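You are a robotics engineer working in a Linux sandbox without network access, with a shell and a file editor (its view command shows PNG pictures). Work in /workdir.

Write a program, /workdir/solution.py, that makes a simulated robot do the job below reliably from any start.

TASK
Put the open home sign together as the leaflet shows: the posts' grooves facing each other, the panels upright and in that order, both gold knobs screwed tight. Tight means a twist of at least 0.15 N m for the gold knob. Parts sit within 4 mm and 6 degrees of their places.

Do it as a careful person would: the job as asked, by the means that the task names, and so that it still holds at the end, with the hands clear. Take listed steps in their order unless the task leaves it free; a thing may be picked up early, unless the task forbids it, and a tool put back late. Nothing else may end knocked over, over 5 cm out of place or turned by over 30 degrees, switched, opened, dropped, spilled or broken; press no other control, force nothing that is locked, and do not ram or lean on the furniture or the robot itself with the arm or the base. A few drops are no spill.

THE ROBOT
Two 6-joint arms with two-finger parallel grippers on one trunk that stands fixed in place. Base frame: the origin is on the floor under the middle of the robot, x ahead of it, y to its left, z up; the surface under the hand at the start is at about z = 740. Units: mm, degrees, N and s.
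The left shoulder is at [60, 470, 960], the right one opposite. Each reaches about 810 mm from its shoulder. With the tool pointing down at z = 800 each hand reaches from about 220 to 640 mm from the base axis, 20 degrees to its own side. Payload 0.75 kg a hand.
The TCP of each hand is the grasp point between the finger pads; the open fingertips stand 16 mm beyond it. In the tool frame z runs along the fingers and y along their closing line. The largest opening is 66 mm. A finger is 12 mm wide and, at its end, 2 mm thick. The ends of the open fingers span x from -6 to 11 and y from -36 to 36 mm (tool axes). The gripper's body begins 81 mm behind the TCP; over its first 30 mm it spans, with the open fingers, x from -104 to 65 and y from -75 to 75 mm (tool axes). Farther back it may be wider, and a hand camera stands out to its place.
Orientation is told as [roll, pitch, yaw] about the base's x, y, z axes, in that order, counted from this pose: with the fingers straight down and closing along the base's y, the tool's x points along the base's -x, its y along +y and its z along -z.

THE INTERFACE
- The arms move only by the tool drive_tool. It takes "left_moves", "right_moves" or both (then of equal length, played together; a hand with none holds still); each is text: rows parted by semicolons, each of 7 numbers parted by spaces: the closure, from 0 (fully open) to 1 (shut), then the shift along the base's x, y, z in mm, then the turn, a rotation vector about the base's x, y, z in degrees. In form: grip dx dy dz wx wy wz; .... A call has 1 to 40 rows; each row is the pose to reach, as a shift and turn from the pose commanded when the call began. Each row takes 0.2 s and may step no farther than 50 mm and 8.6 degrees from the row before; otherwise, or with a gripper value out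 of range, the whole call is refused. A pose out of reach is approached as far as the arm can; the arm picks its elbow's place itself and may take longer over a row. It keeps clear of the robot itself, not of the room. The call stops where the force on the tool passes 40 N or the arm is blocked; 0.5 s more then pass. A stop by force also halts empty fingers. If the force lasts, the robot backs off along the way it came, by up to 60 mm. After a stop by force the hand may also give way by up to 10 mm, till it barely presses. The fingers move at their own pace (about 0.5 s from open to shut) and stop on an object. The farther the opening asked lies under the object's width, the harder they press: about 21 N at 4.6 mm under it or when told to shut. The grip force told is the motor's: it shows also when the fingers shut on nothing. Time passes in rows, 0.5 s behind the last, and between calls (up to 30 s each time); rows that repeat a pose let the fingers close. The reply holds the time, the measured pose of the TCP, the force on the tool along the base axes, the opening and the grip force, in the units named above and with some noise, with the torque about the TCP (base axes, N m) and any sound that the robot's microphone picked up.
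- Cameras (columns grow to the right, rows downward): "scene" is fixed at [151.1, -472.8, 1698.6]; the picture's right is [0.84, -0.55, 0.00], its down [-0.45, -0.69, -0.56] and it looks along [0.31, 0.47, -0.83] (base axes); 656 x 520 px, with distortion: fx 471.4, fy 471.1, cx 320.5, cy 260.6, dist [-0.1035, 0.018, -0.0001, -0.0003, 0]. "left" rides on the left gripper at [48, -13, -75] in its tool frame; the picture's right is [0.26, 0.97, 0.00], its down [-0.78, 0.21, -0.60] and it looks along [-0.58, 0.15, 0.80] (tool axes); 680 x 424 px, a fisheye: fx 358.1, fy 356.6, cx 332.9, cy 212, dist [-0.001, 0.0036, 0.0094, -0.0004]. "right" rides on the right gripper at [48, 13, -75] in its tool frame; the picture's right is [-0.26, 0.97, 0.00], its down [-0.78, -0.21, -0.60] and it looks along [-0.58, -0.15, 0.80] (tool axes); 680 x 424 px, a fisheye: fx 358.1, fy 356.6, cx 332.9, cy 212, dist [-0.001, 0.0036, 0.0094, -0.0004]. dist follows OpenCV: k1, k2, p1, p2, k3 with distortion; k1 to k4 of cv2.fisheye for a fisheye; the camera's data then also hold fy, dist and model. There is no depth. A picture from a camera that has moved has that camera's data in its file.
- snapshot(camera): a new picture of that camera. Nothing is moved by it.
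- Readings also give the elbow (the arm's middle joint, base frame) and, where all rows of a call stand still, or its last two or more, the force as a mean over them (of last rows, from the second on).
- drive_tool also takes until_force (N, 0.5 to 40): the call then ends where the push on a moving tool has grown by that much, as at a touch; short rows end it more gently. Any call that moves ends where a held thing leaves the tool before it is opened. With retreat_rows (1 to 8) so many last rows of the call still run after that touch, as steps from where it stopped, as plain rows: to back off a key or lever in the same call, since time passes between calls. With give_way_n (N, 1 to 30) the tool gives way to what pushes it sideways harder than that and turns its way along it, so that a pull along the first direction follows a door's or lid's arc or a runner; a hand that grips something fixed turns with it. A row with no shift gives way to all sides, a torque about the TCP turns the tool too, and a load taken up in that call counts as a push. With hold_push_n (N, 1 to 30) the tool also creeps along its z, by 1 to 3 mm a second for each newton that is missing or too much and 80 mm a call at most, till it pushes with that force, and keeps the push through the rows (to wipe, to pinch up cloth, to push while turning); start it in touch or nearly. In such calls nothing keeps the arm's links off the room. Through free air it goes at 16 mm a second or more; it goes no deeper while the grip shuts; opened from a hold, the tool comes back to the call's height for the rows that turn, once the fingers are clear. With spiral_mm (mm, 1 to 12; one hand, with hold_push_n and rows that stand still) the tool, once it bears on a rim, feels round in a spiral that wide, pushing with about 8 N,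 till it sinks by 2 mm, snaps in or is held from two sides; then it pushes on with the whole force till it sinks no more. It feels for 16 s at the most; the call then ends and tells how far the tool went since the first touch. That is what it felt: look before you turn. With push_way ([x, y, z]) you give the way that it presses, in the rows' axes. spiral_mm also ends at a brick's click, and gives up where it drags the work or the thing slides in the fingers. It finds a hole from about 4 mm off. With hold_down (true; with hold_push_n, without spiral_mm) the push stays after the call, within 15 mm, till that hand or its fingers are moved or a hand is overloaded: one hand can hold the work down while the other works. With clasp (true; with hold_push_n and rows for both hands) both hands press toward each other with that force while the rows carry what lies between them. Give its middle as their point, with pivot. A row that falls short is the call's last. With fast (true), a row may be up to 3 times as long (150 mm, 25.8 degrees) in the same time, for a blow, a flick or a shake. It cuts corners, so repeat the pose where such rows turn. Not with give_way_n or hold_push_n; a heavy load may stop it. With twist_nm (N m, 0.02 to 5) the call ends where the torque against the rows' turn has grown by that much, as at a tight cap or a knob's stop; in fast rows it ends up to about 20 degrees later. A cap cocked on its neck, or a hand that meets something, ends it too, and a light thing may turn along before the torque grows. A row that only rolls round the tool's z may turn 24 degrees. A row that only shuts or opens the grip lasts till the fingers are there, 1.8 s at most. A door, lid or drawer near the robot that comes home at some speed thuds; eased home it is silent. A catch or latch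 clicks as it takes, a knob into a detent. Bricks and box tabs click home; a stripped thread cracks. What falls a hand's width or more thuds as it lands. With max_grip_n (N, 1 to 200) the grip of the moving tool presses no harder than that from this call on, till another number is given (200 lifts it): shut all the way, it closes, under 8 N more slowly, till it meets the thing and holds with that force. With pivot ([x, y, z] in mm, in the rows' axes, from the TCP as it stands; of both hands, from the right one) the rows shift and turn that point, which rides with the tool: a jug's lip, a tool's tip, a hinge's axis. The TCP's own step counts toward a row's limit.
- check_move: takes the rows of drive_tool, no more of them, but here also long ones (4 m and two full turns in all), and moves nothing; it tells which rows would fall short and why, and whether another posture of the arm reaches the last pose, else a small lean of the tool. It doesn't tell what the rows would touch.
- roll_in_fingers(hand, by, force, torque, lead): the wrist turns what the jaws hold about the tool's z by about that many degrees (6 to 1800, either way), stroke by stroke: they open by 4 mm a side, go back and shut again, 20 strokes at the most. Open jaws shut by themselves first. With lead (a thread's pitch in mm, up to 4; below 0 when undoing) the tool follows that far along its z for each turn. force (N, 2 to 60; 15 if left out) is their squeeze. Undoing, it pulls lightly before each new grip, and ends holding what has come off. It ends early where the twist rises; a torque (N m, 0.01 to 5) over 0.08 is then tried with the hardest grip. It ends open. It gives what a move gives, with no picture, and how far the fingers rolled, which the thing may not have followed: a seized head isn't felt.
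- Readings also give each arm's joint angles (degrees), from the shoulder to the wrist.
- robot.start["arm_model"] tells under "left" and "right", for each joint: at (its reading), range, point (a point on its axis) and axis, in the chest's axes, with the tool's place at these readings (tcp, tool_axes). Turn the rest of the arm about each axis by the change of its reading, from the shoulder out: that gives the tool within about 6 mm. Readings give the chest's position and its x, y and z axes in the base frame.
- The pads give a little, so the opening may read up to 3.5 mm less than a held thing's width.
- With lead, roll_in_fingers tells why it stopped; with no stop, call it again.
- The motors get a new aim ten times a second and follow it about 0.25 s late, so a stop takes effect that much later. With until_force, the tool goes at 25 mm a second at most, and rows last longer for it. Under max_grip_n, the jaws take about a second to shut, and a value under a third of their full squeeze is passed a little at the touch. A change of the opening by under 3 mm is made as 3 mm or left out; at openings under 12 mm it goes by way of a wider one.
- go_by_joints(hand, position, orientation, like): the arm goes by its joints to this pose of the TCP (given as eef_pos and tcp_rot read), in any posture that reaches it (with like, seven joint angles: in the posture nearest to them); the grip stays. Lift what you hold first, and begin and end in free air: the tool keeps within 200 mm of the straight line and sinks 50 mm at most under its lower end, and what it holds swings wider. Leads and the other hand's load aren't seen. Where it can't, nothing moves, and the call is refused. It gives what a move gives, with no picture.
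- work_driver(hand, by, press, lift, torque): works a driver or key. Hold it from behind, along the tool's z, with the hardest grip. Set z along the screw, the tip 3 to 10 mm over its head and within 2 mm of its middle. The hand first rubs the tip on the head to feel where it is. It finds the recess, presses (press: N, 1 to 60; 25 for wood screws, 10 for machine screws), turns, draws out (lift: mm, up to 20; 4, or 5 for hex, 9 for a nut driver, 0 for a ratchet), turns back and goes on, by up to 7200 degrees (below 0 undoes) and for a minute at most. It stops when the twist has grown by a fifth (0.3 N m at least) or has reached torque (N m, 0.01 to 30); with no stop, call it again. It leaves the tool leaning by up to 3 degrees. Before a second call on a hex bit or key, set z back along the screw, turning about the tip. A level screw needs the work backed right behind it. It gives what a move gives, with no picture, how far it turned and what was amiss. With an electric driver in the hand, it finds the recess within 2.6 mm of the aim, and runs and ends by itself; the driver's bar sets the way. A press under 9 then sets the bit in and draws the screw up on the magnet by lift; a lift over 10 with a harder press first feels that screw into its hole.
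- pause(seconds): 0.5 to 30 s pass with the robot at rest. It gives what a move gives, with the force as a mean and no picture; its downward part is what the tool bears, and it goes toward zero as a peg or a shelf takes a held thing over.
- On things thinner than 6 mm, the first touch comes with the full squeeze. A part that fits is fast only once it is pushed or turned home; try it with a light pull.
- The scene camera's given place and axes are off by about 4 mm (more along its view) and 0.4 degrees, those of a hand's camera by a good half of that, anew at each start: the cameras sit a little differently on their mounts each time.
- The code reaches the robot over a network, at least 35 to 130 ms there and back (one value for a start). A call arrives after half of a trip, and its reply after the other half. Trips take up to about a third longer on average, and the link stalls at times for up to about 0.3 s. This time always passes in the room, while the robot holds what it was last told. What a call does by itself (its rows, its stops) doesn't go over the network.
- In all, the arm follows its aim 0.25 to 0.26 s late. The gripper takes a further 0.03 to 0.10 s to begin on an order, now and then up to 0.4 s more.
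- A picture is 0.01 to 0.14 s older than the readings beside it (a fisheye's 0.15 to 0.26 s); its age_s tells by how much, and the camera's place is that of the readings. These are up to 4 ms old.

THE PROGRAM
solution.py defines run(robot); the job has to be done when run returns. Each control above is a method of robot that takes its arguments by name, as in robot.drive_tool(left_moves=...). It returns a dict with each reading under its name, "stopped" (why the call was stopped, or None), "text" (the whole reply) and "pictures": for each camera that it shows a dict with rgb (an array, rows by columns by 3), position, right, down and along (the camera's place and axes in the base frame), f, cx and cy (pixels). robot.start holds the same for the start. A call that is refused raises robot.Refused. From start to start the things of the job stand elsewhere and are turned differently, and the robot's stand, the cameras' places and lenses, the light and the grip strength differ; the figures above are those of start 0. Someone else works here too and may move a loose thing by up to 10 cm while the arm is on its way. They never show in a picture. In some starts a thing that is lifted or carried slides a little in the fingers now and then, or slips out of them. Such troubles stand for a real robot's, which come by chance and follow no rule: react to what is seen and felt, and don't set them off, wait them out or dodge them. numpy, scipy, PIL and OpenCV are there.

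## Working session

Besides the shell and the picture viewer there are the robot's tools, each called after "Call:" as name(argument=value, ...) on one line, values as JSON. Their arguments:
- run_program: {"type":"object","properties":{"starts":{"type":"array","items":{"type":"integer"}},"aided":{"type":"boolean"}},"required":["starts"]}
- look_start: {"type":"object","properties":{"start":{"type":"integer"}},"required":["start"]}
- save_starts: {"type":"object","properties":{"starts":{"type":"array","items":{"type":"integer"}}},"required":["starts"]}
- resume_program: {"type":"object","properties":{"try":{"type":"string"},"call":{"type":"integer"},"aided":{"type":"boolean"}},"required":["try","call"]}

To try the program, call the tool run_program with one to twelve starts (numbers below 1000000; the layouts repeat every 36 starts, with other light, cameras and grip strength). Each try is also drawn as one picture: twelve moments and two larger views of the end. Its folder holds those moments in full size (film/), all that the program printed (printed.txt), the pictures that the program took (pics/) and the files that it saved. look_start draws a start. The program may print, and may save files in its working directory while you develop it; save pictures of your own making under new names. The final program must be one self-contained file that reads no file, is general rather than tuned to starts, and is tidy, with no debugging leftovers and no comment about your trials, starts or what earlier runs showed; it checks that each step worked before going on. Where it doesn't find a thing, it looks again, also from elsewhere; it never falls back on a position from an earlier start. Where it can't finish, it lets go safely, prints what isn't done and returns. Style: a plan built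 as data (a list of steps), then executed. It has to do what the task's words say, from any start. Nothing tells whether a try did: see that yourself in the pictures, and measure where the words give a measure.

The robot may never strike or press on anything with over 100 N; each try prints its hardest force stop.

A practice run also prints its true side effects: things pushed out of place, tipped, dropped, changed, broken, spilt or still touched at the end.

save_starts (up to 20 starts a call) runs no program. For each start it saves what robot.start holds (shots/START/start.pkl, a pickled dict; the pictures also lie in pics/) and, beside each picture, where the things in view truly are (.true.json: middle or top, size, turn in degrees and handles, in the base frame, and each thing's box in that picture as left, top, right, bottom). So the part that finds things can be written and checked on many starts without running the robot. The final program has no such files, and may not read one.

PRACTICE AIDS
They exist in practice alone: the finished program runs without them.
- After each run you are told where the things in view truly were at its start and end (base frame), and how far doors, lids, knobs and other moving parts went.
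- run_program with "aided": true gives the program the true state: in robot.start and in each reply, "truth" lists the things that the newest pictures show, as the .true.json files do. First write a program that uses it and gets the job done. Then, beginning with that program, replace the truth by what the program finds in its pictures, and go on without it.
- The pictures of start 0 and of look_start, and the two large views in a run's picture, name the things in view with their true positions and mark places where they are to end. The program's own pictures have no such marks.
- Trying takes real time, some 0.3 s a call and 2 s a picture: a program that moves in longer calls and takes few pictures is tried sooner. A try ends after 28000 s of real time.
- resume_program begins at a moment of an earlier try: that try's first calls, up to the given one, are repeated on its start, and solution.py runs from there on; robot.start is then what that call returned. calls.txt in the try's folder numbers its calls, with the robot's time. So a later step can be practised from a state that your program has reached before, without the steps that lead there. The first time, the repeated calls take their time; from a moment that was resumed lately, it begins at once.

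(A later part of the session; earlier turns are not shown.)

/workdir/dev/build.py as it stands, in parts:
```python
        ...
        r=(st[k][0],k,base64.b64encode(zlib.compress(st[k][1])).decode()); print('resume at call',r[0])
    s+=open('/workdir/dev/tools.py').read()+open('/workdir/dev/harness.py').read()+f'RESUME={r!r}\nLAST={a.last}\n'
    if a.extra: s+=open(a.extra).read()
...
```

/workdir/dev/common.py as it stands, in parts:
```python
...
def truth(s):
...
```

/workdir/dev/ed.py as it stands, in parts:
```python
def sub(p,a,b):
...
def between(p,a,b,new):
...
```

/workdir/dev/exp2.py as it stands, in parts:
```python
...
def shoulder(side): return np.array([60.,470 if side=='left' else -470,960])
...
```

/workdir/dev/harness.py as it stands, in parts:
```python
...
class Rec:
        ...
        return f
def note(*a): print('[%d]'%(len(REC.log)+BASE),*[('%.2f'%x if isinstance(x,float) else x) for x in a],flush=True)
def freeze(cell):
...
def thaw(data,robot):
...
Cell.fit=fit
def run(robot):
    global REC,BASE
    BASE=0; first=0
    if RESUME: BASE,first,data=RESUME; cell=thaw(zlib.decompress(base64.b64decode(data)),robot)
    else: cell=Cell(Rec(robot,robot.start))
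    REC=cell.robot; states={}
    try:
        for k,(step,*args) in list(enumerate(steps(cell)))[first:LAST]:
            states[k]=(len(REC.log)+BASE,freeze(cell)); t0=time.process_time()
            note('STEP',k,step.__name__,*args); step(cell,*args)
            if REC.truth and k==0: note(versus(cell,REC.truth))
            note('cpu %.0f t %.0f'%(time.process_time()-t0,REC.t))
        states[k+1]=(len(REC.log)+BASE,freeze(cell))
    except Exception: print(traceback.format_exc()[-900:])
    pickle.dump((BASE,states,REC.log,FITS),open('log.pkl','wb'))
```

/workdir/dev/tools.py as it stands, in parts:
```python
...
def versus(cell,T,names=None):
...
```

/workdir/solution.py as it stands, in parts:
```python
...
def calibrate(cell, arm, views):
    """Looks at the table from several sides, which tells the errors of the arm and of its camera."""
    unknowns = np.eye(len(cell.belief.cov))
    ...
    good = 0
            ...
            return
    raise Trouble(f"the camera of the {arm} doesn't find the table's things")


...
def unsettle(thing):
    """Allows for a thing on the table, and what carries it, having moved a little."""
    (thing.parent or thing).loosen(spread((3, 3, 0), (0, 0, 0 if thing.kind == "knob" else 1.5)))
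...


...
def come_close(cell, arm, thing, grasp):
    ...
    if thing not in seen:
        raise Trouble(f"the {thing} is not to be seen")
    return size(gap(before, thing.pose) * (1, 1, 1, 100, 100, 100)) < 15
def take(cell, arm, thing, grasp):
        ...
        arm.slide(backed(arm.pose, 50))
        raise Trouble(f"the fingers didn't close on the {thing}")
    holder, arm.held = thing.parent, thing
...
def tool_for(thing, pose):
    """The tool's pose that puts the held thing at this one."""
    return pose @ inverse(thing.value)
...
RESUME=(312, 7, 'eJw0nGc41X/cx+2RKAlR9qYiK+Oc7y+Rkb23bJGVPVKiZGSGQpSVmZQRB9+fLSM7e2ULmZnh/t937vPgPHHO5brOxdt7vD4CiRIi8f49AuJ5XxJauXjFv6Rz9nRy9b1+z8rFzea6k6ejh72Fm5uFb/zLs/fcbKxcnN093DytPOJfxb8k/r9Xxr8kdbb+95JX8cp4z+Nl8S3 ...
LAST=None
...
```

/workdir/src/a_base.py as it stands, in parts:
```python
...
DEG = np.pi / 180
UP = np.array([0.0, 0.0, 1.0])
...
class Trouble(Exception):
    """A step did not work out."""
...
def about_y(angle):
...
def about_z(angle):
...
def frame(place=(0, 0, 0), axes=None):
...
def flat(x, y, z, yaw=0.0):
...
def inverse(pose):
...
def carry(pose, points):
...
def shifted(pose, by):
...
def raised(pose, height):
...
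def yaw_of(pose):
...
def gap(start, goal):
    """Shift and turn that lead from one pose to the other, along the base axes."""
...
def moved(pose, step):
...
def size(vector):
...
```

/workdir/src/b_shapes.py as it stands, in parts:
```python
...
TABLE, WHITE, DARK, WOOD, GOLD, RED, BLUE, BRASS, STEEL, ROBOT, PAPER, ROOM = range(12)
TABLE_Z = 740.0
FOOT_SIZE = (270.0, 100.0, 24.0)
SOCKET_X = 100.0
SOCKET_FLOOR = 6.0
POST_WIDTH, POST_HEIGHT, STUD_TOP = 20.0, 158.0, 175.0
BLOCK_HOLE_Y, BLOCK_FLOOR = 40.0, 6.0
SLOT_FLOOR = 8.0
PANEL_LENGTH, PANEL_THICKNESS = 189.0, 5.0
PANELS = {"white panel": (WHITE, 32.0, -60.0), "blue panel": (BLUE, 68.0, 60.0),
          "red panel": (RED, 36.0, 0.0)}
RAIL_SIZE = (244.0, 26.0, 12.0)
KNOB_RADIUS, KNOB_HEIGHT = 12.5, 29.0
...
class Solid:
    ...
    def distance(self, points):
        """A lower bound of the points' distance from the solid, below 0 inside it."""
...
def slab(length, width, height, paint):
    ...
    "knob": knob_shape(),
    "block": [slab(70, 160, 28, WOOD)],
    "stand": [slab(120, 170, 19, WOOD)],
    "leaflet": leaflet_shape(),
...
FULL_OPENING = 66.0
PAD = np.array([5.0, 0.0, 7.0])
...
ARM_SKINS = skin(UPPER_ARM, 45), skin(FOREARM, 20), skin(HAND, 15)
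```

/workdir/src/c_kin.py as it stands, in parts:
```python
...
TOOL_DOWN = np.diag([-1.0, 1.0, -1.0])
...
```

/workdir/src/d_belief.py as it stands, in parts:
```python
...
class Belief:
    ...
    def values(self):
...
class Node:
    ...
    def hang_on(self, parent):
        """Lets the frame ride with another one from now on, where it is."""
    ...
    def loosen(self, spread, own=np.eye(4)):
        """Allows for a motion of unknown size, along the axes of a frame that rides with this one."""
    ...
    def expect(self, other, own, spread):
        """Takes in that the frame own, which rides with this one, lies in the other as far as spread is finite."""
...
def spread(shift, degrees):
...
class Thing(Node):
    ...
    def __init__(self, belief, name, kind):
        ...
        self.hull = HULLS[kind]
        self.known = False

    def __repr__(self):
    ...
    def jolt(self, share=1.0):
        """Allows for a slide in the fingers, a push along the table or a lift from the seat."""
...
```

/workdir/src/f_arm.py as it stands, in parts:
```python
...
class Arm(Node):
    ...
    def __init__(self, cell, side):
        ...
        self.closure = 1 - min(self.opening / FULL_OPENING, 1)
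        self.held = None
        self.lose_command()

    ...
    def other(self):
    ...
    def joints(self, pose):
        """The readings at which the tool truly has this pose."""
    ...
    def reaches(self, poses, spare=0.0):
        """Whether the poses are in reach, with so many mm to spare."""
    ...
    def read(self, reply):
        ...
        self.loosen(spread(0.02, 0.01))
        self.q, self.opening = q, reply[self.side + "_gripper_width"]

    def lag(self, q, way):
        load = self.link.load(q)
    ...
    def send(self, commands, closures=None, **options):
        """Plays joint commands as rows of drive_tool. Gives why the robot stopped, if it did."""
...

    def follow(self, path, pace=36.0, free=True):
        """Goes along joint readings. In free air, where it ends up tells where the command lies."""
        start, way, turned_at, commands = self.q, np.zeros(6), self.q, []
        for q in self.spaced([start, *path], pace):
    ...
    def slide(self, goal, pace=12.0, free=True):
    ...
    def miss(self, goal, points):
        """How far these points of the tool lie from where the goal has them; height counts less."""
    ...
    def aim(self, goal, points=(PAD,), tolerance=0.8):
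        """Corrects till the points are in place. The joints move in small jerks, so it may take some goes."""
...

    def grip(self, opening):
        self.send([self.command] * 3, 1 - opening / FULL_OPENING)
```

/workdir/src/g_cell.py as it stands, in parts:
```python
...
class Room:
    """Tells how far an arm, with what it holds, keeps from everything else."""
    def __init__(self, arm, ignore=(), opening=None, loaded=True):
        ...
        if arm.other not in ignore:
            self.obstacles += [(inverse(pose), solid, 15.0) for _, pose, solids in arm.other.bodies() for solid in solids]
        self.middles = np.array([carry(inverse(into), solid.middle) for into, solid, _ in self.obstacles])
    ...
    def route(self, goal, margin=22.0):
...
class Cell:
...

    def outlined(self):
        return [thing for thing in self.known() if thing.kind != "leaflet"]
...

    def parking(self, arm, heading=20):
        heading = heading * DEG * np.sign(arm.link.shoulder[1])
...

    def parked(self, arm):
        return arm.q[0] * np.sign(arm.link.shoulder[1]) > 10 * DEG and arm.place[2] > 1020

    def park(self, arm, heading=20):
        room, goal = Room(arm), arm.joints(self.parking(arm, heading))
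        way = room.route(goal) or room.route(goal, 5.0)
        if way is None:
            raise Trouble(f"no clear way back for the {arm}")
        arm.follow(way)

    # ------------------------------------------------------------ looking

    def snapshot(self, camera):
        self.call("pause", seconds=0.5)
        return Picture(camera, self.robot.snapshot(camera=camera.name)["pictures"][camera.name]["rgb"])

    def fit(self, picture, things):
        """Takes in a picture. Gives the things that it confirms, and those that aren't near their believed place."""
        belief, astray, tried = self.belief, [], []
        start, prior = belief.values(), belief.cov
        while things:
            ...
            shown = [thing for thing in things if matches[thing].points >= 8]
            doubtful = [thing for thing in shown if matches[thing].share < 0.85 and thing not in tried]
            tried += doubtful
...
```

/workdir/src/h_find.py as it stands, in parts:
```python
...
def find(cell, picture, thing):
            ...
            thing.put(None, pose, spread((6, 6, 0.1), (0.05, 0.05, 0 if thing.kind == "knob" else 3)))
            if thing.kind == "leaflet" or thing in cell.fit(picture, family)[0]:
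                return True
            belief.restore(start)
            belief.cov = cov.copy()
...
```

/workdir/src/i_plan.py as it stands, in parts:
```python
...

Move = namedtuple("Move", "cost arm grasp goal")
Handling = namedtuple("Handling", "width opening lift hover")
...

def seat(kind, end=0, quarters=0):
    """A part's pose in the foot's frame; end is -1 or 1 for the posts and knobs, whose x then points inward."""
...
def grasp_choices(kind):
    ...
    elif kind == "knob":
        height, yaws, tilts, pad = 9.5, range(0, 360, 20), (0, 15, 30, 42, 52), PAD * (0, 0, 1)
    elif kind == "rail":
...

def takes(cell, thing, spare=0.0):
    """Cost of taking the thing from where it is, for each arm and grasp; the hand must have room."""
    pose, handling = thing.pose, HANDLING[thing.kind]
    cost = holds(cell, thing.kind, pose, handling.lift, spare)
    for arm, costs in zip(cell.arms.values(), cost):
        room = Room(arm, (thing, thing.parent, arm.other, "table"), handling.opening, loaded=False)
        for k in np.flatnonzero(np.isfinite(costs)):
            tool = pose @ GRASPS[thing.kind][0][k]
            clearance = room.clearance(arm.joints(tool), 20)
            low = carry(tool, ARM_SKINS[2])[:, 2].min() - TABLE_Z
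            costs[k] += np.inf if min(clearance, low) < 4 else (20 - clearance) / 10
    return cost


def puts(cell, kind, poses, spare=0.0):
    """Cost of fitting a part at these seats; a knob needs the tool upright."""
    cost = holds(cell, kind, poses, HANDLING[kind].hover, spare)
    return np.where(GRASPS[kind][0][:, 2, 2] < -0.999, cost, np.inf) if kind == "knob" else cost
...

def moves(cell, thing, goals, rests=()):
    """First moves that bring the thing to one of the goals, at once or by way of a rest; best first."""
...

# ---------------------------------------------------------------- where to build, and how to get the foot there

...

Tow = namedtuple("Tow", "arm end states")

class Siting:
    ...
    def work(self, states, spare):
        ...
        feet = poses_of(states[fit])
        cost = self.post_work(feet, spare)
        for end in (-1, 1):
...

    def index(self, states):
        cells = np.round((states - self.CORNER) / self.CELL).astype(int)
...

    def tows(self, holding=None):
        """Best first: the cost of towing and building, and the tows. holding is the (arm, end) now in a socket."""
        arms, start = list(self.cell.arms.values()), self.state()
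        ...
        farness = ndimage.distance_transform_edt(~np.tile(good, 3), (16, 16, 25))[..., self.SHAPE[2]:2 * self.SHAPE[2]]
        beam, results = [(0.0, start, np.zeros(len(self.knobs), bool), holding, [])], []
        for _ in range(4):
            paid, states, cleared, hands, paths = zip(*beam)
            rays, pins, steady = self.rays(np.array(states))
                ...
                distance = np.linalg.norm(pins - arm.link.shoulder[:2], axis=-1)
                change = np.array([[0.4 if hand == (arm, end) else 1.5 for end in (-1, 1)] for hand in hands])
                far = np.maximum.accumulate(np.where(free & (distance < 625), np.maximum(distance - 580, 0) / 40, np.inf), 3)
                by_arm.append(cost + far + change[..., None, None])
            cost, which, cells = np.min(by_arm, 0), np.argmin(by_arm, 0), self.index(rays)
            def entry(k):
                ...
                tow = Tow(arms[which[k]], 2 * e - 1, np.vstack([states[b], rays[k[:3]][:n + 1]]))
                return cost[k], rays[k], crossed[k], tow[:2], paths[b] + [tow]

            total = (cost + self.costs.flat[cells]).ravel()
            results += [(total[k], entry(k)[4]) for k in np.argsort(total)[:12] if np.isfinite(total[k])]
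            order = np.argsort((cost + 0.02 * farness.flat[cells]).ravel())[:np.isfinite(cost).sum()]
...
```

View /workdir/view/s.png

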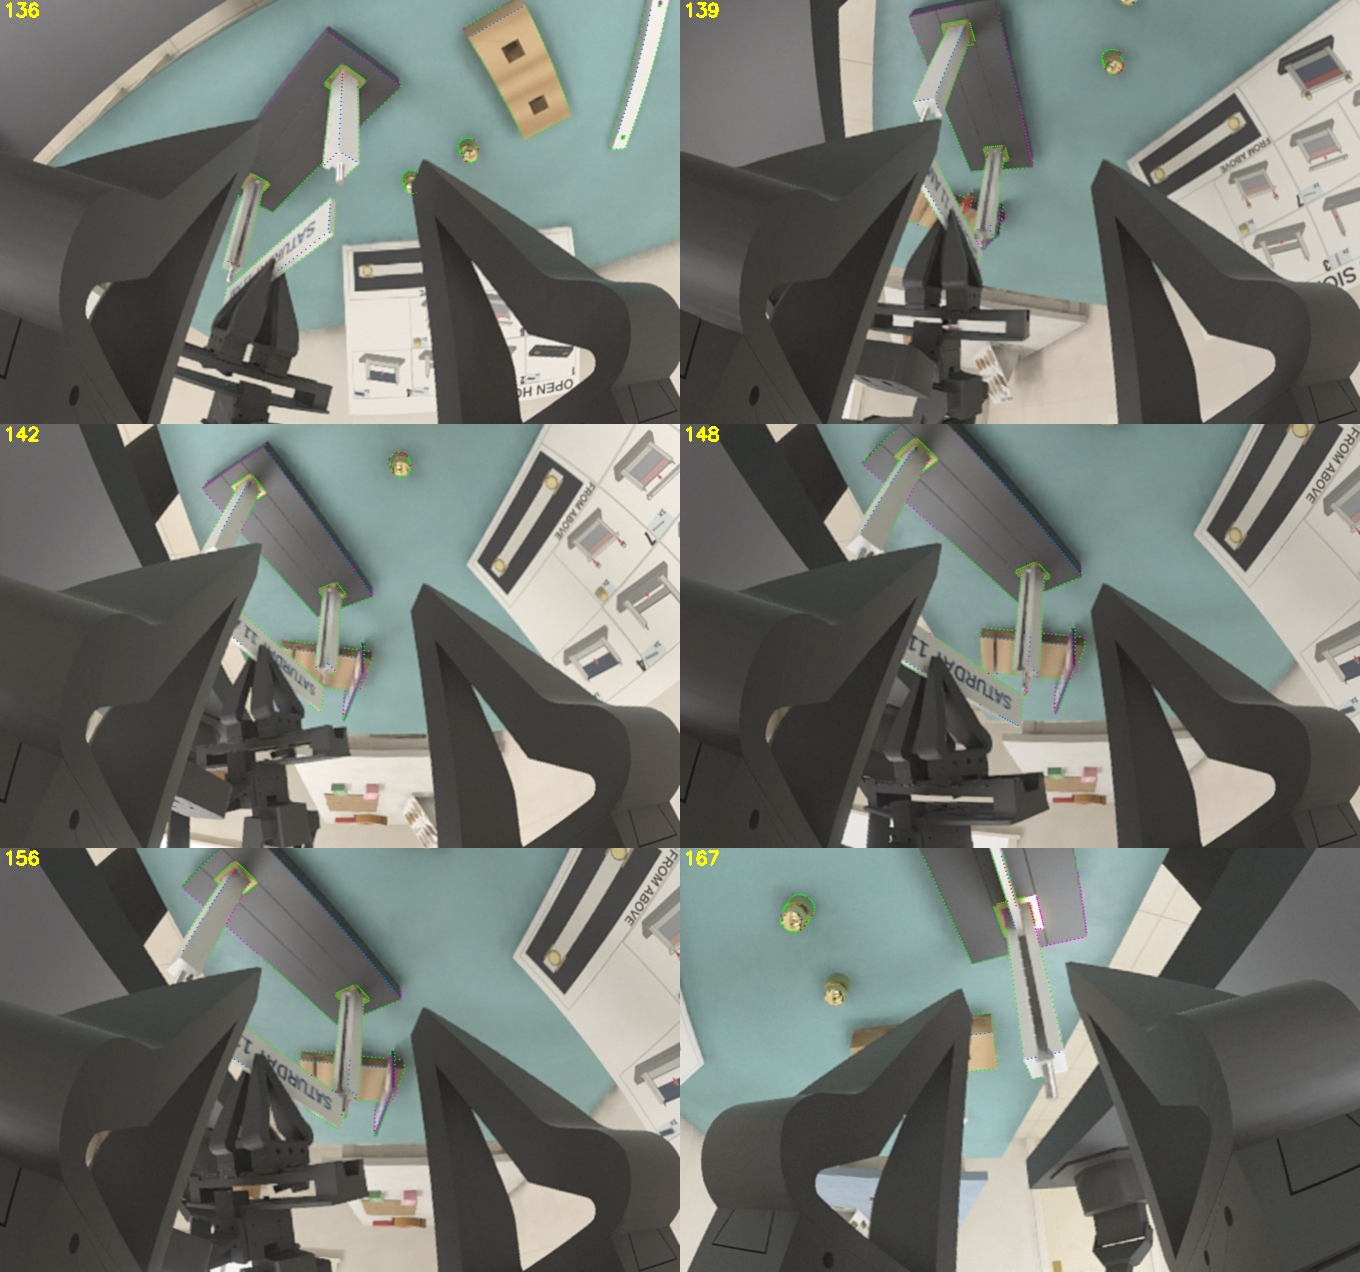

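```bash
cd /workdir; cp -r src /tmp/src_v1; cat > src/j_skills.py <<'E'
# ---------------------------------------------------------------- getting to know the table

def calibrate(cell, arm, views):
    """Looks at the table from several sides, which tells the errors of the arm and of its camera."""
    unknowns = np.eye(len(cell.belief.cov))
    wanted = np.vstack([unknowns[arm.offsets.part] * 200, unknowns[arm.camera.part][:3]])
    near = [thing for thing in cell.outlined() if thing.parent is None and thing.kind != "knob"]
    near.sort(key=lambda thing: size(thing.place - arm.link.shoulder))
    good = 0
    for attempt in range(views * 2):
        focus = near[attempt % min(3, len(near))].place
        good += bool(cell.take_view(arm, focus, wanted, 40.0 if good else 70.0))
        if good == views:
            return
    raise Trouble(f"the camera of the {arm} doesn't find the table's things")


def overview(cell):
    """Looks at the table from above with the arms out of the way."""
    for heading in (60, 10):
        for arm in cell.arms.values():
            cell.park(arm, heading)
        cell.look(cell.scene)
        if not cell.missing():
            return


def search(cell):
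    """Looks with the hands' cameras for what the scene camera doesn't show."""
    for x, y in itertools.product((400, 560), (0, 250, -250, 450, -450)):
        if cell.missing():
            focus = np.array([x, y, TABLE_Z])
            arm = min(cell.arms.values(), key=lambda arm: size(arm.link.shoulder - focus))
            cell.take_view(arm, focus, np.eye(len(cell.belief.cov))[arm.offsets.part], 60.0)
    if cell.missing():
        raise Trouble(f"not to be found: {cell.missing()}")


def survey(cell):
    overview(cell)
    if not cell["foot"].known:
        raise Trouble("the foot is not to be found")
    for arm in cell.arms.values():
        calibrate(cell, arm, 5)
        cell.park(arm)
    search(cell)


# ---------------------------------------------------------------- taking a part

def unsettle(thing):
    """Allows for a thing on the table, and what carries it, having moved a little."""
    (thing.parent or thing).loosen(spread((3, 3, 0), (0, 0, 0 if thing.kind == "knob" else 1.5)))
    if thing.parent:
        thing.loosen(spread((1.5 if thing.kind in PANELS else 0.3, 0.3, 0.2), 0.5))


def backed(tool, by):
    return tool @ frame((0, 0, -by))


def apart(first, second):
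    """A measure in mm for how much two poses differ."""
    return size(gap(first, second) * (1, 1, 1, 100, 100, 100))


def come_close(cell, arm, thing, grasp):
    """Brings the hand before the thing and makes sure of the thing's pose. False if it has been moved."""
    before = thing.pose
    cell.park(arm.other)
    cell.go(arm, backed(before @ grasp, 70 if arm.reaches(backed(before @ grasp, 70)) else 45))
    cell.open_wide(arm)
    unsettle(thing)
    seen = cell.look(arm.camera)
    pad = carry(grasp, [PAD, PAD + (30, 0, 0)])
    for _ in range(3):
        wanted = thing.slopes(arm, pad)
        if thing in seen and cell.doubt(wanted) < 0.9:
            break
        seen = cell.take_view(arm, carry(thing.pose, pad[0]), wanted)
    if thing not in seen:
        raise Trouble(f"the {thing} is not to be seen")
    return apart(before, thing.pose) < 15


def reach_for(cell, arm, thing, grasp, opening):
    """Brings the fingers, opened that far, to 25 mm before their pose on the thing."""
    if size((inverse(thing.pose @ grasp) @ arm.pose)[:2, 3]) > 20 or apart(arm.pose, thing.pose @ grasp) > 100:
        cell.go(arm, backed(thing.pose @ grasp, 45))
    arm.grip(opening)
    arm.slide(backed(thing.pose @ grasp, 25))


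def grips(arm, kind):
    return abs(arm.opening - HANDLING[kind].width + 1.5) < 3.0


def take(cell, arm, thing, grasp):
    """Grips the thing and lifts it clear of what holds it."""
    holder, opening = thing.parent, HANDLING[thing.kind].opening
    reach_for(cell, arm, thing, grasp, opening)
    arm.slide(backed(thing.pose @ grasp, 3), 8.0)
    arm.aim(thing.pose @ grasp, tolerance=0.7)
    arm.grip(0)
    note("gripped", thing, arm.opening, arm.miss(thing.pose @ grasp, [PAD]))
    if not grips(arm, thing.kind):
        arm.grip(opening)
        arm.slide(backed(arm.pose, 45))
        raise Trouble(f"the fingers didn't close on the {thing}")
    arm.held, thing.home, thing.seated = thing, (holder, thing.value), False
    thing.hang_on(arm)
    thing.loosen(spread((0.5, 1.5, 0.5), (1.5, 1.0, 2.0)), grasp)
    thing.expect(arm, grasp, spread((np.inf, 0.3, np.inf), (0.6, np.inf, 0.6)))
    arm.slide(raised(arm.pose, max(clear_height(thing.kind, holder) - thing.place[2], 10)), 6.0)
    thing.jolt(0.4)
    if holder:
        holder.loosen(spread((1.5, 1.5, 0), (0, 0, 0.7)))
    cell.look(arm.camera)


# ---------------------------------------------------------------- putting a part in its place

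def tool_for(thing, pose):
    """The tool's pose that puts the held thing at this one."""
    return pose @ inverse(thing.value)


def standing_posts(cell):
    posts = [thing for thing in cell.family(cell["foot"]) if thing.kind == "post"]
    return sorted(posts, key=lambda post: post.value[0, 3])


class Berth:
    """Where a held part is to go: a pose in a holder, or on the table if there is no holder."""

    def __init__(self, cell, thing, holder, place):
        self.thing, self.holder, self.place = thing, holder, place
        self.on_posts = holder is cell["foot"] and thing.kind != "post"
        self.points = np.zeros((1, 3))
        if thing.kind not in ("post", "knob"):
            self.points = np.array([(-SOCKET_X, 0, 0), (SOCKET_X, 0, 0)])
        self.guides = [holder] * len(self.points)
        if self.on_posts:
            self.guides = [standing_posts(cell)[int(x > 0)] for x in carry(place, self.points)[:, 0]]

    def pose(self, height=0.0):
        """The pose at this height over the place; it follows the tops of the posts that guide the part."""
        if self.holder is None:
            return raised(self.place, height)
        place = self.place
        if self.on_posts:
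            tops = np.array([carry(post.value, UP * POST_HEIGHT) for post in self.guides])
            yaw = np.arctan2(*(tops[-1] - tops[0])[1::-1]) if len(tops) > 1 else yaw_of(place)
            place = flat(*tops.mean(0)[:2], place[2, 3], yaw)
        return raised(self.holder.pose @ place, height)

    def tool(self, height=0.0):
        return tool_for(self.thing, self.pose(height))

    def offsets(self, height=0.0):
        return carry(self.thing.pose, self.points) - carry(self.pose(height), self.points)

    def slopes(self):
        return np.array([self.thing.slopes(guide, [point]) for guide, point in zip(self.guides, self.points)])

    def view(self, cell, arm, slopes):
        return cell.take_view(arm, carry(self.thing.pose, self.points.mean(0)), np.vstack(slopes))


def size_up(cell, arm, berth):
    """Has the other hand look till it is sure how the held part lies to its berth."""
    thing, good = arm.held, 0
    thing.jolt(0.25)
    unsettle(berth.holder)
    for post in berth.guides * berth.on_posts:
        post.loosen(spread(0.1, 0.3))
    for attempt in range(8):
        seen = berth.view(cell, arm.other, berth.slopes()[:, :2])
        good += thing in seen and bool({berth.holder, *berth.guides} & set(seen))
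        doubt = cell.doubt(np.vstack(berth.slopes()[:, :2]))
        note("view", thing, thing in seen, doubt)
        if good >= 2 and doubt < 0.3 + 0.07 * attempt:
            return
        if thing not in seen and attempt % 2:
            thing.jolt()
    raise Trouble(f"can't see how the {thing} lies to its place")


def lower(arm, tool, step):
    """Lowers the tool bit by bit to this pose. False if it gets stuck on the way."""
    height = arm.place[2] - tool[2, 3]
    for height in np.linspace(height, -1.0, int(abs(height) / step) + 2)[1:]:
        arm.slide(raised(tool, height), 4.0, free=False)
        if arm.place[2] - tool[2, 3] > max(height, 0) + 3.8:
            note("stuck", height, gap(raised(tool, height), arm.pose) / spread(1, 1))
            return False
    return True


def has_sunk(cell, arm, berth, height):
    """Whether the other hand sees the held part down at this height, rather than caught and turned."""
    seen = cell.look(arm.other.camera)
    for _ in range(3):
        if arm.held in seen:
            note("sunk", berth.offsets(height))
            return berth.offsets(height)[:, 2].max() < 4.5
        arm.held.jolt()
        seen = berth.view(cell, arm.other, berth.slopes()[:, 2:])
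    return False


def insert(cell, arm, berth):
    """Guides the held part into its berth, trying anew where it catches."""
    thing = arm.held
    hover, mouth = (height(thing.kind, berth.holder) - berth.pose()[2, 3] for height in (clear_height, mouth_height))
    end = 5.0 if thing.kind == "knob" else 0.0
    if thing.kind in PANELS and berth.on_posts:
        end = shortfall(thing.kind, inverse(thing.value))
    for attempt in range(6):
        if not arm.reaches(np.array([berth.tool(hover), berth.tool(end)]), -6).all():
            raise Trouble(f"the place of the {thing} is out of reach")
        if apart(arm.pose, berth.tool(hover)) > 12:
            cell.go(arm, berth.tool(hover))
        arm.reserved = [arm.joints(berth.tool(height)) for height in ((hover + end) / 2, end)]
        size_up(cell, arm, berth)
        if apart(arm.pose, berth.tool(hover)) > 20:
            continue
        aside = np.r_[cell.random.normal(0, 0.5, 2), 0] * (attempt > 1)
        points, inside = carry(thing.value, berth.points), max(mouth - 16, end)
        arm.aim(shifted(berth.tool(hover - 2), aside), points, 1.5)
        arm.aim(shifted(berth.tool(mouth + 4), aside), points, 0.6)
        note("aimed", berth.offsets(mouth))
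        if lower(arm, shifted(berth.tool(inside), aside), 5) and has_sunk(cell, arm, berth, inside):
            if inside == end or lower(arm, berth.tool(end), 20):
                return
        arm.slide(raised(arm.pose, hover - berth.offsets()[:, 2].min()), 6.0)
        thing.jolt(0.5)
    raise Trouble(f"the {thing} doesn't go into its place")


def let_go(cell, arm, berth):
    """Opens the fingers and draws them off the part, which is then taken to rest in its berth."""
    thing = arm.held
    arm.relax()
    arm.grip(HANDLING[thing.kind].opening)
    arm.held, arm.reserved = None, []
    if berth.holder:
        thing.put(berth.holder, berth.place, SEATED)
    else:
        thing.put(None, berth.place, spread((3, 3, 0.1), (0.05, 0.05, 0 if thing.kind == "knob" else 2)))
    if thing.kind in PANELS and berth.on_posts:
        arm.slide(raised(arm.pose, clear_height(thing.kind, berth.holder) + 18 - arm.place[2]))
    else:
        arm.slide(backed(arm.pose, 55 if thing.kind == "post" else 36), 10.0)
    cell.open_wide(arm)


def confirm(cell, berth, watchers):
    """Checks by looking that the part has come to rest in its berth."""
    thing = berth.thing
    corners = thing.hull.points if thing.kind != "knob" else berth.points
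    for arm in watchers * 2:
        thing.put(berth.holder, berth.place, SEATED)
        thing.jolt(0.6)
        if thing in berth.view(cell, arm, berth.slopes()):
            off = np.abs(carry(thing.value, corners) - carry(berth.place, corners)).mean(0).max()
            note("placed", thing, off, gap(berth.place, thing.value) / spread(1, 1))
            if off < 2.5:
                thing.put(berth.holder, berth.place, SEATED)
                thing.seated = True
                return
    raise Trouble(f"the {thing} doesn't sit in its place")


def put_down(cell, arm, holder, place):
    berth = Berth(cell, arm.held, holder, place)
    if holder:
        insert(cell, arm, berth)
        let_go(cell, arm, berth)
        confirm(cell, berth, [arm.other, arm])
    else:
        cell.go(arm, berth.tool(25))
        cell.look(arm.camera)
        arm.aim(berth.tool(10), tolerance=1.5)
        lower(arm, berth.tool(-2), 4)
        let_go(cell, arm, berth)
        cell.look(arm.camera)


# ---------------------------------------------------------------- screwing a knob down

ROLL_BACK, ROLL_ON = -160 * DEG, 138 * DEG
TIGHT = 0.15


def tighten(arm):
    """Turns on degree by degree against the knob's stop. Gives the twist that the knob withstood."""
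    twists = []
    while len(twists) < 20 and (len(twists) < 3 or np.median(twists[-3:]) < 2.5 * TIGHT):
        arm.roll(arm.command[5] + DEG, DEG)
        twists.append(arm.twist)
    note("twists", np.array(twists) * 10)
    return np.median(twists[-3:])


def screw_on(cell, arm, place):
    """Sets the held knob on its stud and turns it down stroke by stroke till it is tight."""
    knob, foot = arm.held, cell["foot"]
    roll = arm.joints(tool_for(knob, foot.pose @ place))[5]
    berth = Berth(cell, knob, foot, place @ frame(axes=about_z(roll - ROLL_BACK - 6 * DEG)))
    insert(cell, arm, berth)
    if min(Room(arm, cell.family(foot)).clearance(np.r_[arm.q[:5], roll]) for roll in np.arange(-3, 3.1, 0.5)) < 15:
        cell.park(arm.other)
    grasp = frame(UP * KNOB_GRIP_HEIGHT, TOOL_DOWN) @ frame(-PAD * UP)
    for _ in range(14):
        if arm.roll(ROLL_ON, 8 * DEG, twist_nm=1.6 * TIGHT) and tighten(arm) > 1.7 * TIGHT:
            break
        arm.relax()
        arm.grip(42)
        arm.held = None
        knob.put(foot, berth.place, spread((0.5, 0.5, 4), 0.3))
        arm.roll(ROLL_BACK, 22 * DEG)
        tool = berth.pose() @ grasp
        arm.aim(tool @ frame(axes=about_z(ROLL_BACK - arm.joints(tool)[5])), [PAD * UP], 0.9)
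        arm.grip(0)
        note("stroke", arm.opening, arm.place - tool[:3, 3])
        if not grips(arm, "knob"):
            raise Trouble(f"the {knob} has come off its stud")
        arm.held = knob
    else:
        raise Trouble(f"the {knob} doesn't get tight")
    let_go(cell, arm, berth)
    confirm(cell, berth, [arm.other, arm])


# ---------------------------------------------------------------- towing the foot

FINGERTIP = np.array([7.0, 0.0, 14.0])


def tow_poses(cell, tow):
    """Tool poses along a tow, turned and tilted so that the hand has room; None if it has none."""
    arm, room = tow.arm, Room(tow.arm, (cell["foot"], tow.arm.other, "table"), 0.0)
    pins = spread_out(tow.states, np.array([(tow.end * SOCKET_X, 0)]))[:, 0]
    heading = np.arctan2(*(pins[0] - arm.link.shoulder[:2])[::-1])
    choices = []
    for tilt, yaw in itertools.product((0, 8, 16), range(-150, 151, 30)):
        axes = about_z(heading) @ about_y(-tilt * DEG) @ about_z(yaw * DEG) @ TOOL_DOWN
        poses = np.array([frame((x, y, TABLE_Z + FOOT_SIZE[2] - 13), axes) @ frame(-FINGERTIP) for x, y in pins])
        if arm.reaches(poses, 4).all() and arm.reaches(backed(poses[[0, -1]], 45)).all():
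            clearance = min(room.clearance(arm.joints(pose), 35) for pose in [*poses[::2], poses[-1]])
            if clearance > 14:
                choices.append((tilt / 8 - clearance / 8 + abs(yaw) / 200, poses))
    return min(choices, key=lambda choice: choice[0])[1] if choices else None


def drag(cell, tow, poses):
    """Sets the shut fingertips into a socket and draws the foot along. The aim leads by what the arm trails."""
    arm, foot = tow.arm, cell["foot"]
    grasp = inverse(foot.pose) @ poses[0]
    if not come_close(cell, arm, foot, grasp):
        return
    reach_for(cell, arm, foot, grasp, 0)
    arm.aim(backed(foot.pose @ grasp, 19), [FINGERTIP], 1.5)
    arm.slide(foot.pose @ grasp, 5.0, free=False)
    lead, done = np.zeros(3), 0
    for k in [*range(2, len(poses), 2), len(poses) - 1, len(poses) - 1]:
        if arm.place[2] > poses[0, 2, 3] + 9:
            break
        arm.follow([arm.joints(shifted(poses[k], lead))], 8.0, free=False, start=arm.command - arm.lag(arm.q, 0))
        behind = poses[k, :3, 3] - arm.place
        lead, done = np.clip(lead + 0.7 * behind, (-25, -25, -6), (25, 25, 0)), k
        note("drag", k, behind, lead)
    foot.put(None, poses_of(tow.states[done]), spread((6, 6, 0.1), (0.05, 0.05, 1 + 0.5 * done)))
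    arm.relax()
    arm.slide(backed(arm.pose, 45))
    cell.open_wide(arm)
    for _ in range(3):
        if foot in cell.take_view(arm, foot.place, foot.slopes(arm, foot.hull.points)):
            note("towed", tow.states[0] / (1, 1, DEG), tow.states[done] / (1, 1, DEG), foot.place, yaw_of(foot.pose) / DEG)
            return
    raise Trouble("the foot is not to be seen")


def site_foot(cell):
    """Tows the foot till the arms can reach all that is to be done on it."""
    for _ in range(12):
        siting = Siting(cell)
        here = siting.work(siting.state()[None], 1.0)[0]
        for cost, tows in siting.tows():
            if here < cost + 1.5:
                note("sited", here, cost)
                return
            tow = tows[0]._replace(states=tows[0].states[:16])
            poses = tow_poses(cell, tow)
            if poses is not None:
                break
        else:
            if np.isfinite(here):
                return
            raise Trouble("there is no way to get the foot within reach")
        note("plan", here, cost, [(t.arm.side, int(t.end), len(t.states) * 12 - 12) for t in tows])
        course = np.vstack([tow.states for tow in tows])
        in_the_way = [knob for knob, crossed in zip(siting.knobs, siting.crossed(course).any(0)) if crossed]
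        if in_the_way:
            station = poses_of(course[-1])
            seats = [station @ seat("knob", end) for end in (-1, 1)]
            carry_on(cell, in_the_way[0], seats, rests(cell, in_the_way[0], course), direct=False)
        else:
            drag(cell, tow, poses)
    raise Trouble("the foot doesn't get within reach")


# ---------------------------------------------------------------- the steps of the job

def carry_on(cell, thing, goals, stops, direct=True):
    """Takes the thing one move on, to a goal or to a stop on the way. True once it is at a goal."""
    foot = cell["foot"]
    move = best_move(cell, thing, goals, stops, direct)
    note("move", thing, move.cost, move.arm, move.final, "tilt", np.arccos(-move.grasp[2, 2]) / DEG, move.grasp[:3, 3], move.goal[:3, 3])
    place = inverse(foot.pose) @ move.goal
    if not come_close(cell, move.arm, thing, move.grasp):
        return False
    take(cell, move.arm, thing, move.grasp)
    if move.final and thing.kind == "knob":
        screw_on(cell, move.arm, place)
    elif move.final or thing.kind == "post":
        put_down(cell, move.arm, foot, place)
        thing.seated = move.final
    else:
        put_down(cell, move.arm, None, move.goal)
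    return move.final


def install(cell, thing, places):
    for _ in range(5):
        if carry_on(cell, thing, [cell["foot"].pose @ place for place in places], rests(cell, thing)):
            return
    raise Trouble(f"the {thing} doesn't get to its place")


def loose(cell, kind):
    return [thing for thing in cell.things.values() if thing.kind == kind and not (thing.seated and thing.parent is cell["foot"])]


def free_ends(cell, kind):
    taken = [np.sign(thing.value[0, 3]) for thing in cell.family(cell["foot"]) if thing.kind == kind and thing.seated]
    return [end for end in (-1, 1) if end not in taken]


def add_post(cell):
    posts, ends, feet = loose(cell, "post"), free_ends(cell, "post"), cell["foot"].pose[None]
    take_costs = {post: takes(cell, post) for post in posts}
    _, post, end = min(post_orders(cell, take_costs, ends, feet, 0.0), key=lambda order: order[0][0] - 9 * (order[1].parent is cell["foot"]))
    install(cell, post, [seat("post", end)])


def add_panel(cell, name):
    """The panels all face one way: the first one settles which."""
    seated = [cell[other] for other in PANELS if cell[other].seated and cell[other].parent is cell["foot"]]
    quarters = 2 * int(seated[0].value[0, 0] < 0) if seated else np.argmin(
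        panel_work(cell, {other: takes(cell, cell[other]) for other in PANELS}, cell["foot"].pose, 0.0)) * 2
    install(cell, cell[name], [seat(name, 0, quarters)])


def add_rail(cell):
    install(cell, cell["rail"], [seat("rail", 0, quarters) for quarters in (0, 2)])


def add_knob(cell):
    knobs, places = loose(cell, "knob"), [seat("knob", end) for end in free_ends(cell, "knob")]
    put = puts(cell, "knob", cell["foot"].pose @ np.array(places)).min(0)
    install(cell, min(knobs, key=lambda knob: least(takes(cell, knob) + put)), places)


def stand_clear(cell):
    overview(cell)
E
cat > src/z_main.py <<'E'
def note(*a):
    pass


Step = namedtuple("Step", "words action arguments", defaults=[()])

PLAN = [
    Step("find the parts", survey),
    Step("set the foot within reach", site_foot),
    Step("stand the first post in the foot", add_post),
    Step("stand the second post in the foot", add_post),
    Step("slide in the white panel", add_panel, ["white panel"]),
    Step("slide in the blue panel", add_panel, ["blue panel"]),
    Step("slide in the red panel", add_panel, ["red panel"]),
    Step("lay the rail on the posts", add_rail),
    Step("screw the first knob tight", add_knob),
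    Step("screw the second knob tight", add_knob),
    Step("take the hands clear", stand_clear),
]


def perform(cell, step):
    step.action(cell, *step.arguments)
    return True
E
cat > /tmp/e.py <<'E'
import sys; sys.path.insert(0,'dev')
from ed import *
sub('src/b_shapes.py','20.0, 158.0, 175.0','20.0, 155.0, 175.0')
sub('src/b_shapes.py','''SLOT_FLOOR = 8.0''','''SLOT_FLOOR = 8.0
BLOCK_SIZE, STAND_SIZE = (70.0, 160.0, 28.0), (120.0, 170.0, 19.0)''')
sub('src/b_shapes.py','slab(70, 160, 28, WOOD)','slab(*BLOCK_SIZE, WOOD)')
sub('src/b_shapes.py','slab(120, 170, 19, WOOD)','slab(*STAND_SIZE, WOOD)')
sub('src/d_belief.py','''        self.known = False
''','''        self.known = self.seated = False
        self.home = None
''')
sub('src/f_arm.py','''        self.held = None
        self.lose''','''        self.held, self.reserved, self.twist = None, [], 0.0
        self.lose''')
sub('src/f_arm.py','''        self.q, self.opening = q, reply[self.side + "_gripper_width"]
''','''        self.q, self.opening = q, reply[self.side + "_gripper_width"]
        self.twist = -self.link.pose(q)[:3, 2] @ reply[self.side + "_torque"]
''')
sub('src/f_arm.py','''    def follow(self, path, pace=36.0, free=True):''','''    def follow(self, path, pace=36.0, free=True, start=None):''')
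sub('src/f_arm.py','''        start, way, turned_at, commands = self.q, np.zeros(6), self.q, []''','''        start = self.q if start is None else start
        way, turned_at, commands = np.zeros(6), start, []''')
sub('src/f_arm.py','''    def grip(self, opening):''','''    def roll(self, angle, step, **options):
        """Turns the last joint alone. True if the twist ended it."""
        angles = np.linspace(self.command[5], angle, int(abs(angle - self.command[5]) / step) + 2)[1:]
        stop = self.send([np.r_[self.command[:5], angle] for angle in angles], **options)
        if stop and "torque grew" not in stop:
            raise Trouble(f"the {self} stopped: {stop}")
        if stop:
            self.command = self.q
            self.relax()
        return bool(stop)

    def relax(self):
        """Stops pushing: the command is set to what holds the arm where it is."""
        self.send([self.q + self.lag(self.q, 0)] * 2)

    def grip(self, opening):''')
sub('src/g_cell.py','''            self.obstacles += [(inverse(pose), solid, 15.0) for _, pose, solids in arm.other.bodies() for solid in solids]''',
'''            self.obstacles += [(inverse(pose), solid, 15.0) for q in [arm.other.q, *arm.other.reserved]
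                               for _, pose, solids in arm.other.bodies(q) for solid in solids]''')
sub('src/g_cell.py','''    def outlined(self):''','''    def missing(self):
        return [thing for thing in self.things.values() if not thing.known]

    def outlined(self):''')
between('src/g_cell.py','    def parking(self','    # ------------------------------------------------------------ looking','''    def parked(self, arm):
        return arm.q[0] * np.sign(arm.link.shoulder[1]) > 5 * DEG and arm.place[2] > 1020

    def park(self, arm, heading=60):
        """Folds the arm up beside its shoulder, turned outward by so many degrees."""
        outward = about_z(heading * DEG * np.sign(arm.link.shoulder[1]))
        goal = arm.joints(frame(arm.link.shoulder + outward @ (220, 0, 90), outward @ TOOL_DOWN))
        if np.abs(goal - arm.q).max() > 10 * DEG:
            room = Room(arm)
            way = room.route(goal) or room.route(goal, 5.0)
            if way is None:
                raise Trouble(f"no clear way back for the {arm}")
            arm.follow(way)

    def open_wide(self, arm):
        """Opens empty fingers, where there is room, so that they hide less."""
        if not arm.held and arm.closure > 0.05 and Room(arm, opening=FULL_OPENING).clearance(arm.q) > 3:
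            arm.grip(FULL_OPENING)

''')
sub('src/g_cell.py','''if matches[thing].share < 0.85 and thing not in tried]''','''if matches[thing].share < 0.85 and not thing.seated and thing not in tried]''')
sub('src/g_cell.py','''                arm.follow(way)
                return self.look''','''                arm.follow(way)
                self.open_wide(arm)
                return self.look''')
# planning
between('src/i_plan.py','Move = namedtuple','def seat(','''Move = namedtuple("Move", "cost arm grasp goal final")
Handling = namedtuple("Handling", "width opening")

# Width between the fingers, and their opening on the way in and out.
HANDLING = {"post": Handling(POST_WIDTH, 46.0), "rail": Handling(RAIL_SIZE[1], 52.0),
            "knob": Handling(2 * KNOB_RADIUS, 50.0), **{name: Handling(PANEL_THICKNESS, 30.0) for name in PANELS}}
POST_TOP = SOCKET_FLOOR + POST_HEIGHT
SEAT_HEIGHTS = {"post": SOCKET_FLOOR, "white panel": 24.0, "blue panel": 56.0, "red panel": 124.0,
                "rail": POST_TOP, "knob": POST_TOP + RAIL_SIZE[2]}
SEATED = spread((0.4, 0.4, 0.2), (0.25, 0.25, 0.8))
RELAY_COST = {"post": 4.0, "knob": 2.0, "rail": 4.0}
KNOB_GRIP_HEIGHT = 9.5


def mouth_height(kind, holder):
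    """The z at which a part's underside meets what it goes into, or the table."""
    if holder and holder.kind == "foot" and kind != "post":
        return TABLE_Z + SOCKET_FLOOR + (POST_HEIGHT if kind in PANELS else STUD_TOP)
    return TABLE_Z + (holder.hull.points[:, 2].max() if holder else 0)


def clear_height(kind, holder):
    """The z at which a part's underside is safely over its holder."""
    among_studs = holder and holder.kind == "foot" and kind in PANELS
    return mouth_height(kind, holder) + (28 if among_studs else 14 if holder else 25)


''')
sub('src/i_plan.py','height, yaws, tilts, pad = 9.5, range(0, 360, 20), (0, 15, 30, 42, 52), PAD * (0, 0, 1)','height, yaws, tilts, pad = KNOB_GRIP_HEIGHT, range(0, 360, 20), (0, 15, 30, 42, 52), PAD * UP')
sub('src/i_plan.py','''    pose, handling = thing.pose, HANDLING[thing.kind]
    cost = holds(cell, thing.kind, pose, handling.lift, spare)
    for arm, costs in zip(cell.arms.values(), cost):
        room = Room(arm, (thing, thing.parent, arm.other, "table"), handling.opening, loaded=False)
        for k in np.flatnonzero(np.isfinite(costs)):
            tool = pose @ GRASPS[thing.kind][0][k]
            clearance = room.clearance(arm.joints(tool), 20)
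            low = carry(tool, ARM_SKINS[2])[:, 2].min() - TABLE_Z
            costs[k] += np.inf if min(clearance, low) < 4 else (20 - clearance) / 10
    return cost
''','''    pose = thing.pose
    cost = holds(cell, thing.kind, pose, clear_height(thing.kind, thing.parent) - pose[2, 3], spare)
    for arm, costs in zip(cell.arms.values(), cost):
        room = room_at(cell, arm, thing, thing.parent)
        for k in np.flatnonzero(np.isfinite(costs)):
            costs[k] += crowding(room, pose @ GRASPS[thing.kind][0][k])
    return cost
''')
sub('src/i_plan.py','''def takes(''','''def room_at(cell, arm, thing, holder):
    """The room for a hand that takes the thing from this holder, or puts it there."""
    near = cell.family(holder) if holder is cell["foot"] and thing.kind != "post" else [holder]
    return Room(arm, (thing, *near, arm.other, "table"), HANDLING[thing.kind].opening, loaded=False)


def crowding(room, tool):
    clearance = room.clearance(room.arm.joints(tool), 20)
    low = carry(tool, ARM_SKINS[2])[:, 2].min() - TABLE_Z
    return np.inf if min(clearance, low) < 4 else (20 - clearance) / 10


def takes(''')
sub('src/i_plan.py','''    cost = holds(cell, kind, poses, HANDLING[kind].hover, spare)''','''    cost = holds(cell, kind, poses, clear_height(kind, cell["foot"]) - TABLE_Z - SEAT_HEIGHTS[kind], spare)''')
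between('src/i_plan.py','def moves(','# ---------------------------------------------------------------- where to build','''def best_move(cell, thing, goals, stops, direct):
    """The best first move that brings the thing to one of the goals, at once or by way of a stop."""
    kind, take, poses = thing.kind, takes(cell, thing), np.array([*goals, *stops])
    put = puts(cell, kind, np.array(goals))
    cost = take + put + (0 if direct else np.inf)
    if len(stops):
        stop = holds(cell, kind, np.array(stops), 32.0, 5.0)
        onward = least(stop + np.minimum(put.min(0), put.min((0, 1)) + 3)) + RELAY_COST[kind]
        cost = np.vstack([cost, take + stop + onward[:, None, None]])
    arms, best = list(cell.arms.values()), None
    rooms = {(arm, final): room_at(cell, arm, thing, cell["foot"] if final or kind == "post" else None)
             for arm in arms for final in (False, True)}
    for g, a, k in zip(*np.unravel_index(np.argsort(cost, axis=None)[:400], cost.shape)):
        if cost[g, a, k] < (best.cost if best else np.inf):
            grasp, final = GRASPS[kind][0][k], g < len(goals)
            total = cost[g, a, k] + crowding(rooms[arms[a], final], poses[g] @ grasp)
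            if total < (best.cost if best else np.inf):
                best = Move(total, arms[a], grasp, poses[g], final)
    if best is None:
        raise Trouble(f"no grasp brings the {thing} to its place")
    return best


def post_orders(cell, take_costs, ends, feet, spare):
    """For each post and free socket to begin with: the cost of standing all the posts, that post and that end."""
    put = {end: [puts(cell, "post", feet @ seat("post", end, quarters), spare) for quarters in range(4)] for end in ends}

    def cost(post, end, free):
        take = take_costs[post]
        relays = [least(take + stop) + least(stop + put[end][0]) for other in free for stop in put[other]]
        return np.minimum(least(take + put[end][0]), np.min(relays, 0) + RELAY_COST["post"])

    return [(cost(post, end, ends) + sum(cost(other, -end, [-end]) for other in take_costs if other is not post), post, end)
            for post in take_costs for end in ends]


def panel_work(cell, take_costs, feet, spare):
    """The cost of sliding in all the panels, for either way that they may face."""
    return np.array([sum(least(take_costs[name] + puts(cell, name, feet @ seat(name, 0, quarters), spare)) for name in PANELS)
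                     for quarters in (0, 2)])


''')
between('src/i_plan.py','        cost = self.post_work(feet, spare)','    def index(','''        posts = {thing: take for thing, take in self.take.items() if thing.kind == "post"}
        cost = np.min([order[0] for order in post_orders(cell, posts, (-1, 1), feet, spare)], 0)
        cost += panel_work(cell, {name: self.take[cell[name]] for name in PANELS}, feet, spare).min(0)
        cost += sum(least(puts(cell, "knob", feet @ seat("knob", end), spare)) for end in (-1, 1))
        rail, put = self.take[cell["rail"]], np.minimum(*[puts(cell, "rail", feet @ seat("rail", 0, k), spare) for k in (0, 2)])
        cost += np.minimum(least(rail + put), rail.min() + least(put) + RELAY_COST["rail"] + 3)
        costs = np.full(len(states), np.inf)
        costs[fit] = cost
        return costs

''')
sub('src/i_plan.py','''Tow = namedtuple''','''def rests(cell, thing, course=()):
    """Where the thing may wait for a new grasp: a post in a socket, others on the table, off the foot's course."""
    foot = cell["foot"]
    if thing.kind == "post":
        taken = [np.sign(other.value[0, 3]) for other in cell.family(foot)[1:] if other is not thing]
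        return [foot.pose @ seat("post", end, quarters) for end in (-1, 1) if end not in taken for quarters in range(4)]
    if thing.kind in PANELS:
        return []
    states = np.array(list(itertools.product(range(250, 560, 30), range(-360, 361, 30), np.arange(8) * np.pi / 4)))
    rim = spread_out(states, border(*np.ptp(thing.hull.points, axis=0)[:2], 20.0))
    free = (at_places(floor_space(cell, [thing]), rim).min(1) > 32) & (on_table(cell, rim).min(1) > 25)
    for state in course:
        free &= foot.hull.distance(carry(inverse(poses_of(state)), raised(poses_of(states), 5)[:, :3, 3])) > 60
    return poses_of(states[free])


Tow = namedtuple''')
sub('src/i_plan.py','''    def tows(self, holding=None):
        """Best first: the cost of towing and building, and the tows. holding is the (arm, end) now in a socket."""''','''    def tows(self):
        """Best first: the cost of towing and building, and the tows."""''')
sub('src/i_plan.py','np.zeros(len(self.knobs), bool), holding, [])]','np.zeros(len(self.knobs), bool), [])]')
sub('src/i_plan.py','paid, states, cleared, hands, paths','paid, states, cleared, paths')
sub('src/i_plan.py','''                change = np.array([[0.4 if hand == (arm, end) else 1.5 for end in (-1, 1)] for hand in hands])
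''','')
sub('src/i_plan.py','cost + far + change[..., None, None]','cost + far + 1.0')
sub('src/i_plan.py','crossed[k], tow[:2], paths[b]','crossed[k], paths[b]')
sub('src/i_plan.py','entry(k)[4]','entry(k)[3]')
sub('src/h_find.py','''            if thing.kind == "leaflet" or thing in cell.fit(picture, family)[0]:
''','''            if thing.kind == "leaflet" or thing in cell.fit(picture, family)[0]:
                note("found", thing, score, known)
''')
between('dev/harness.py','def run(robot)','','''def run(robot):
    global REC,BASE
    BASE=0; first=0
    if RESUME: BASE,first,data=RESUME; cell=thaw(zlib.decompress(base64.b64decode(data)),robot)
    else: cell=Cell(Rec(robot,robot.start))
    REC=cell.robot; states={}; end='ALL DONE'; import io,contextlib; out=io.StringIO()
    with contextlib.redirect_stdout(out):
      try:
        for k,step in list(enumerate(PLAN))[first:LAST]:
            states[k]=(len(REC.log)+BASE,freeze(cell)); t0=time.process_time()
            note('STEP',k,step.words)
            if not perform(cell,step): end='GAVE UP at %d'%k; break
            if REC.truth and k==0: note(versus(cell,REC.truth))
            note('cpu %.0f t %.0f'%(time.process_time()-t0,REC.t))
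        else: states[k+1]=(len(REC.log)+BASE,freeze(cell))
      except Exception as e: print(traceback.format_exc()[-1200:]); end='FAIL step %d call %d: %r'%(k,len(REC.log)+BASE,e)
    states['end']=(len(REC.log)+BASE,freeze(cell))
    pickle.dump((BASE,states,REC.log,FITS),open('log.pkl','wb')); t=out.getvalue(); open('notes.txt','w').write(t)
    print(end[:200],'| stuck',t.count('stuck'),'tows',t.count('towed'),'trouble',t.count('TROUBLE'))
''')
sub('dev/harness.py',"def note(*a): print('[%d]'%(len(REC.log)+BASE),*[('%.2f'%x if isinstance(x,float) else x) for x in a],flush=True)","def note(*a): print('[%d]'%(len(REC.log)+BASE),*[('%.2f'%x if isinstance(x,float) else str(x).replace('\\n','')) for x in a],flush=True)")
E
python /tmp/e.py && python dev/build.py --last 1 && python -c "import solution" && python - <<'E'
import sys; sys.path.insert(0,'/workdir/dev')
from common import *
print({t.get('tilt') for s in range(36) for t in truth(s)})
E
```

```text
{0}
```

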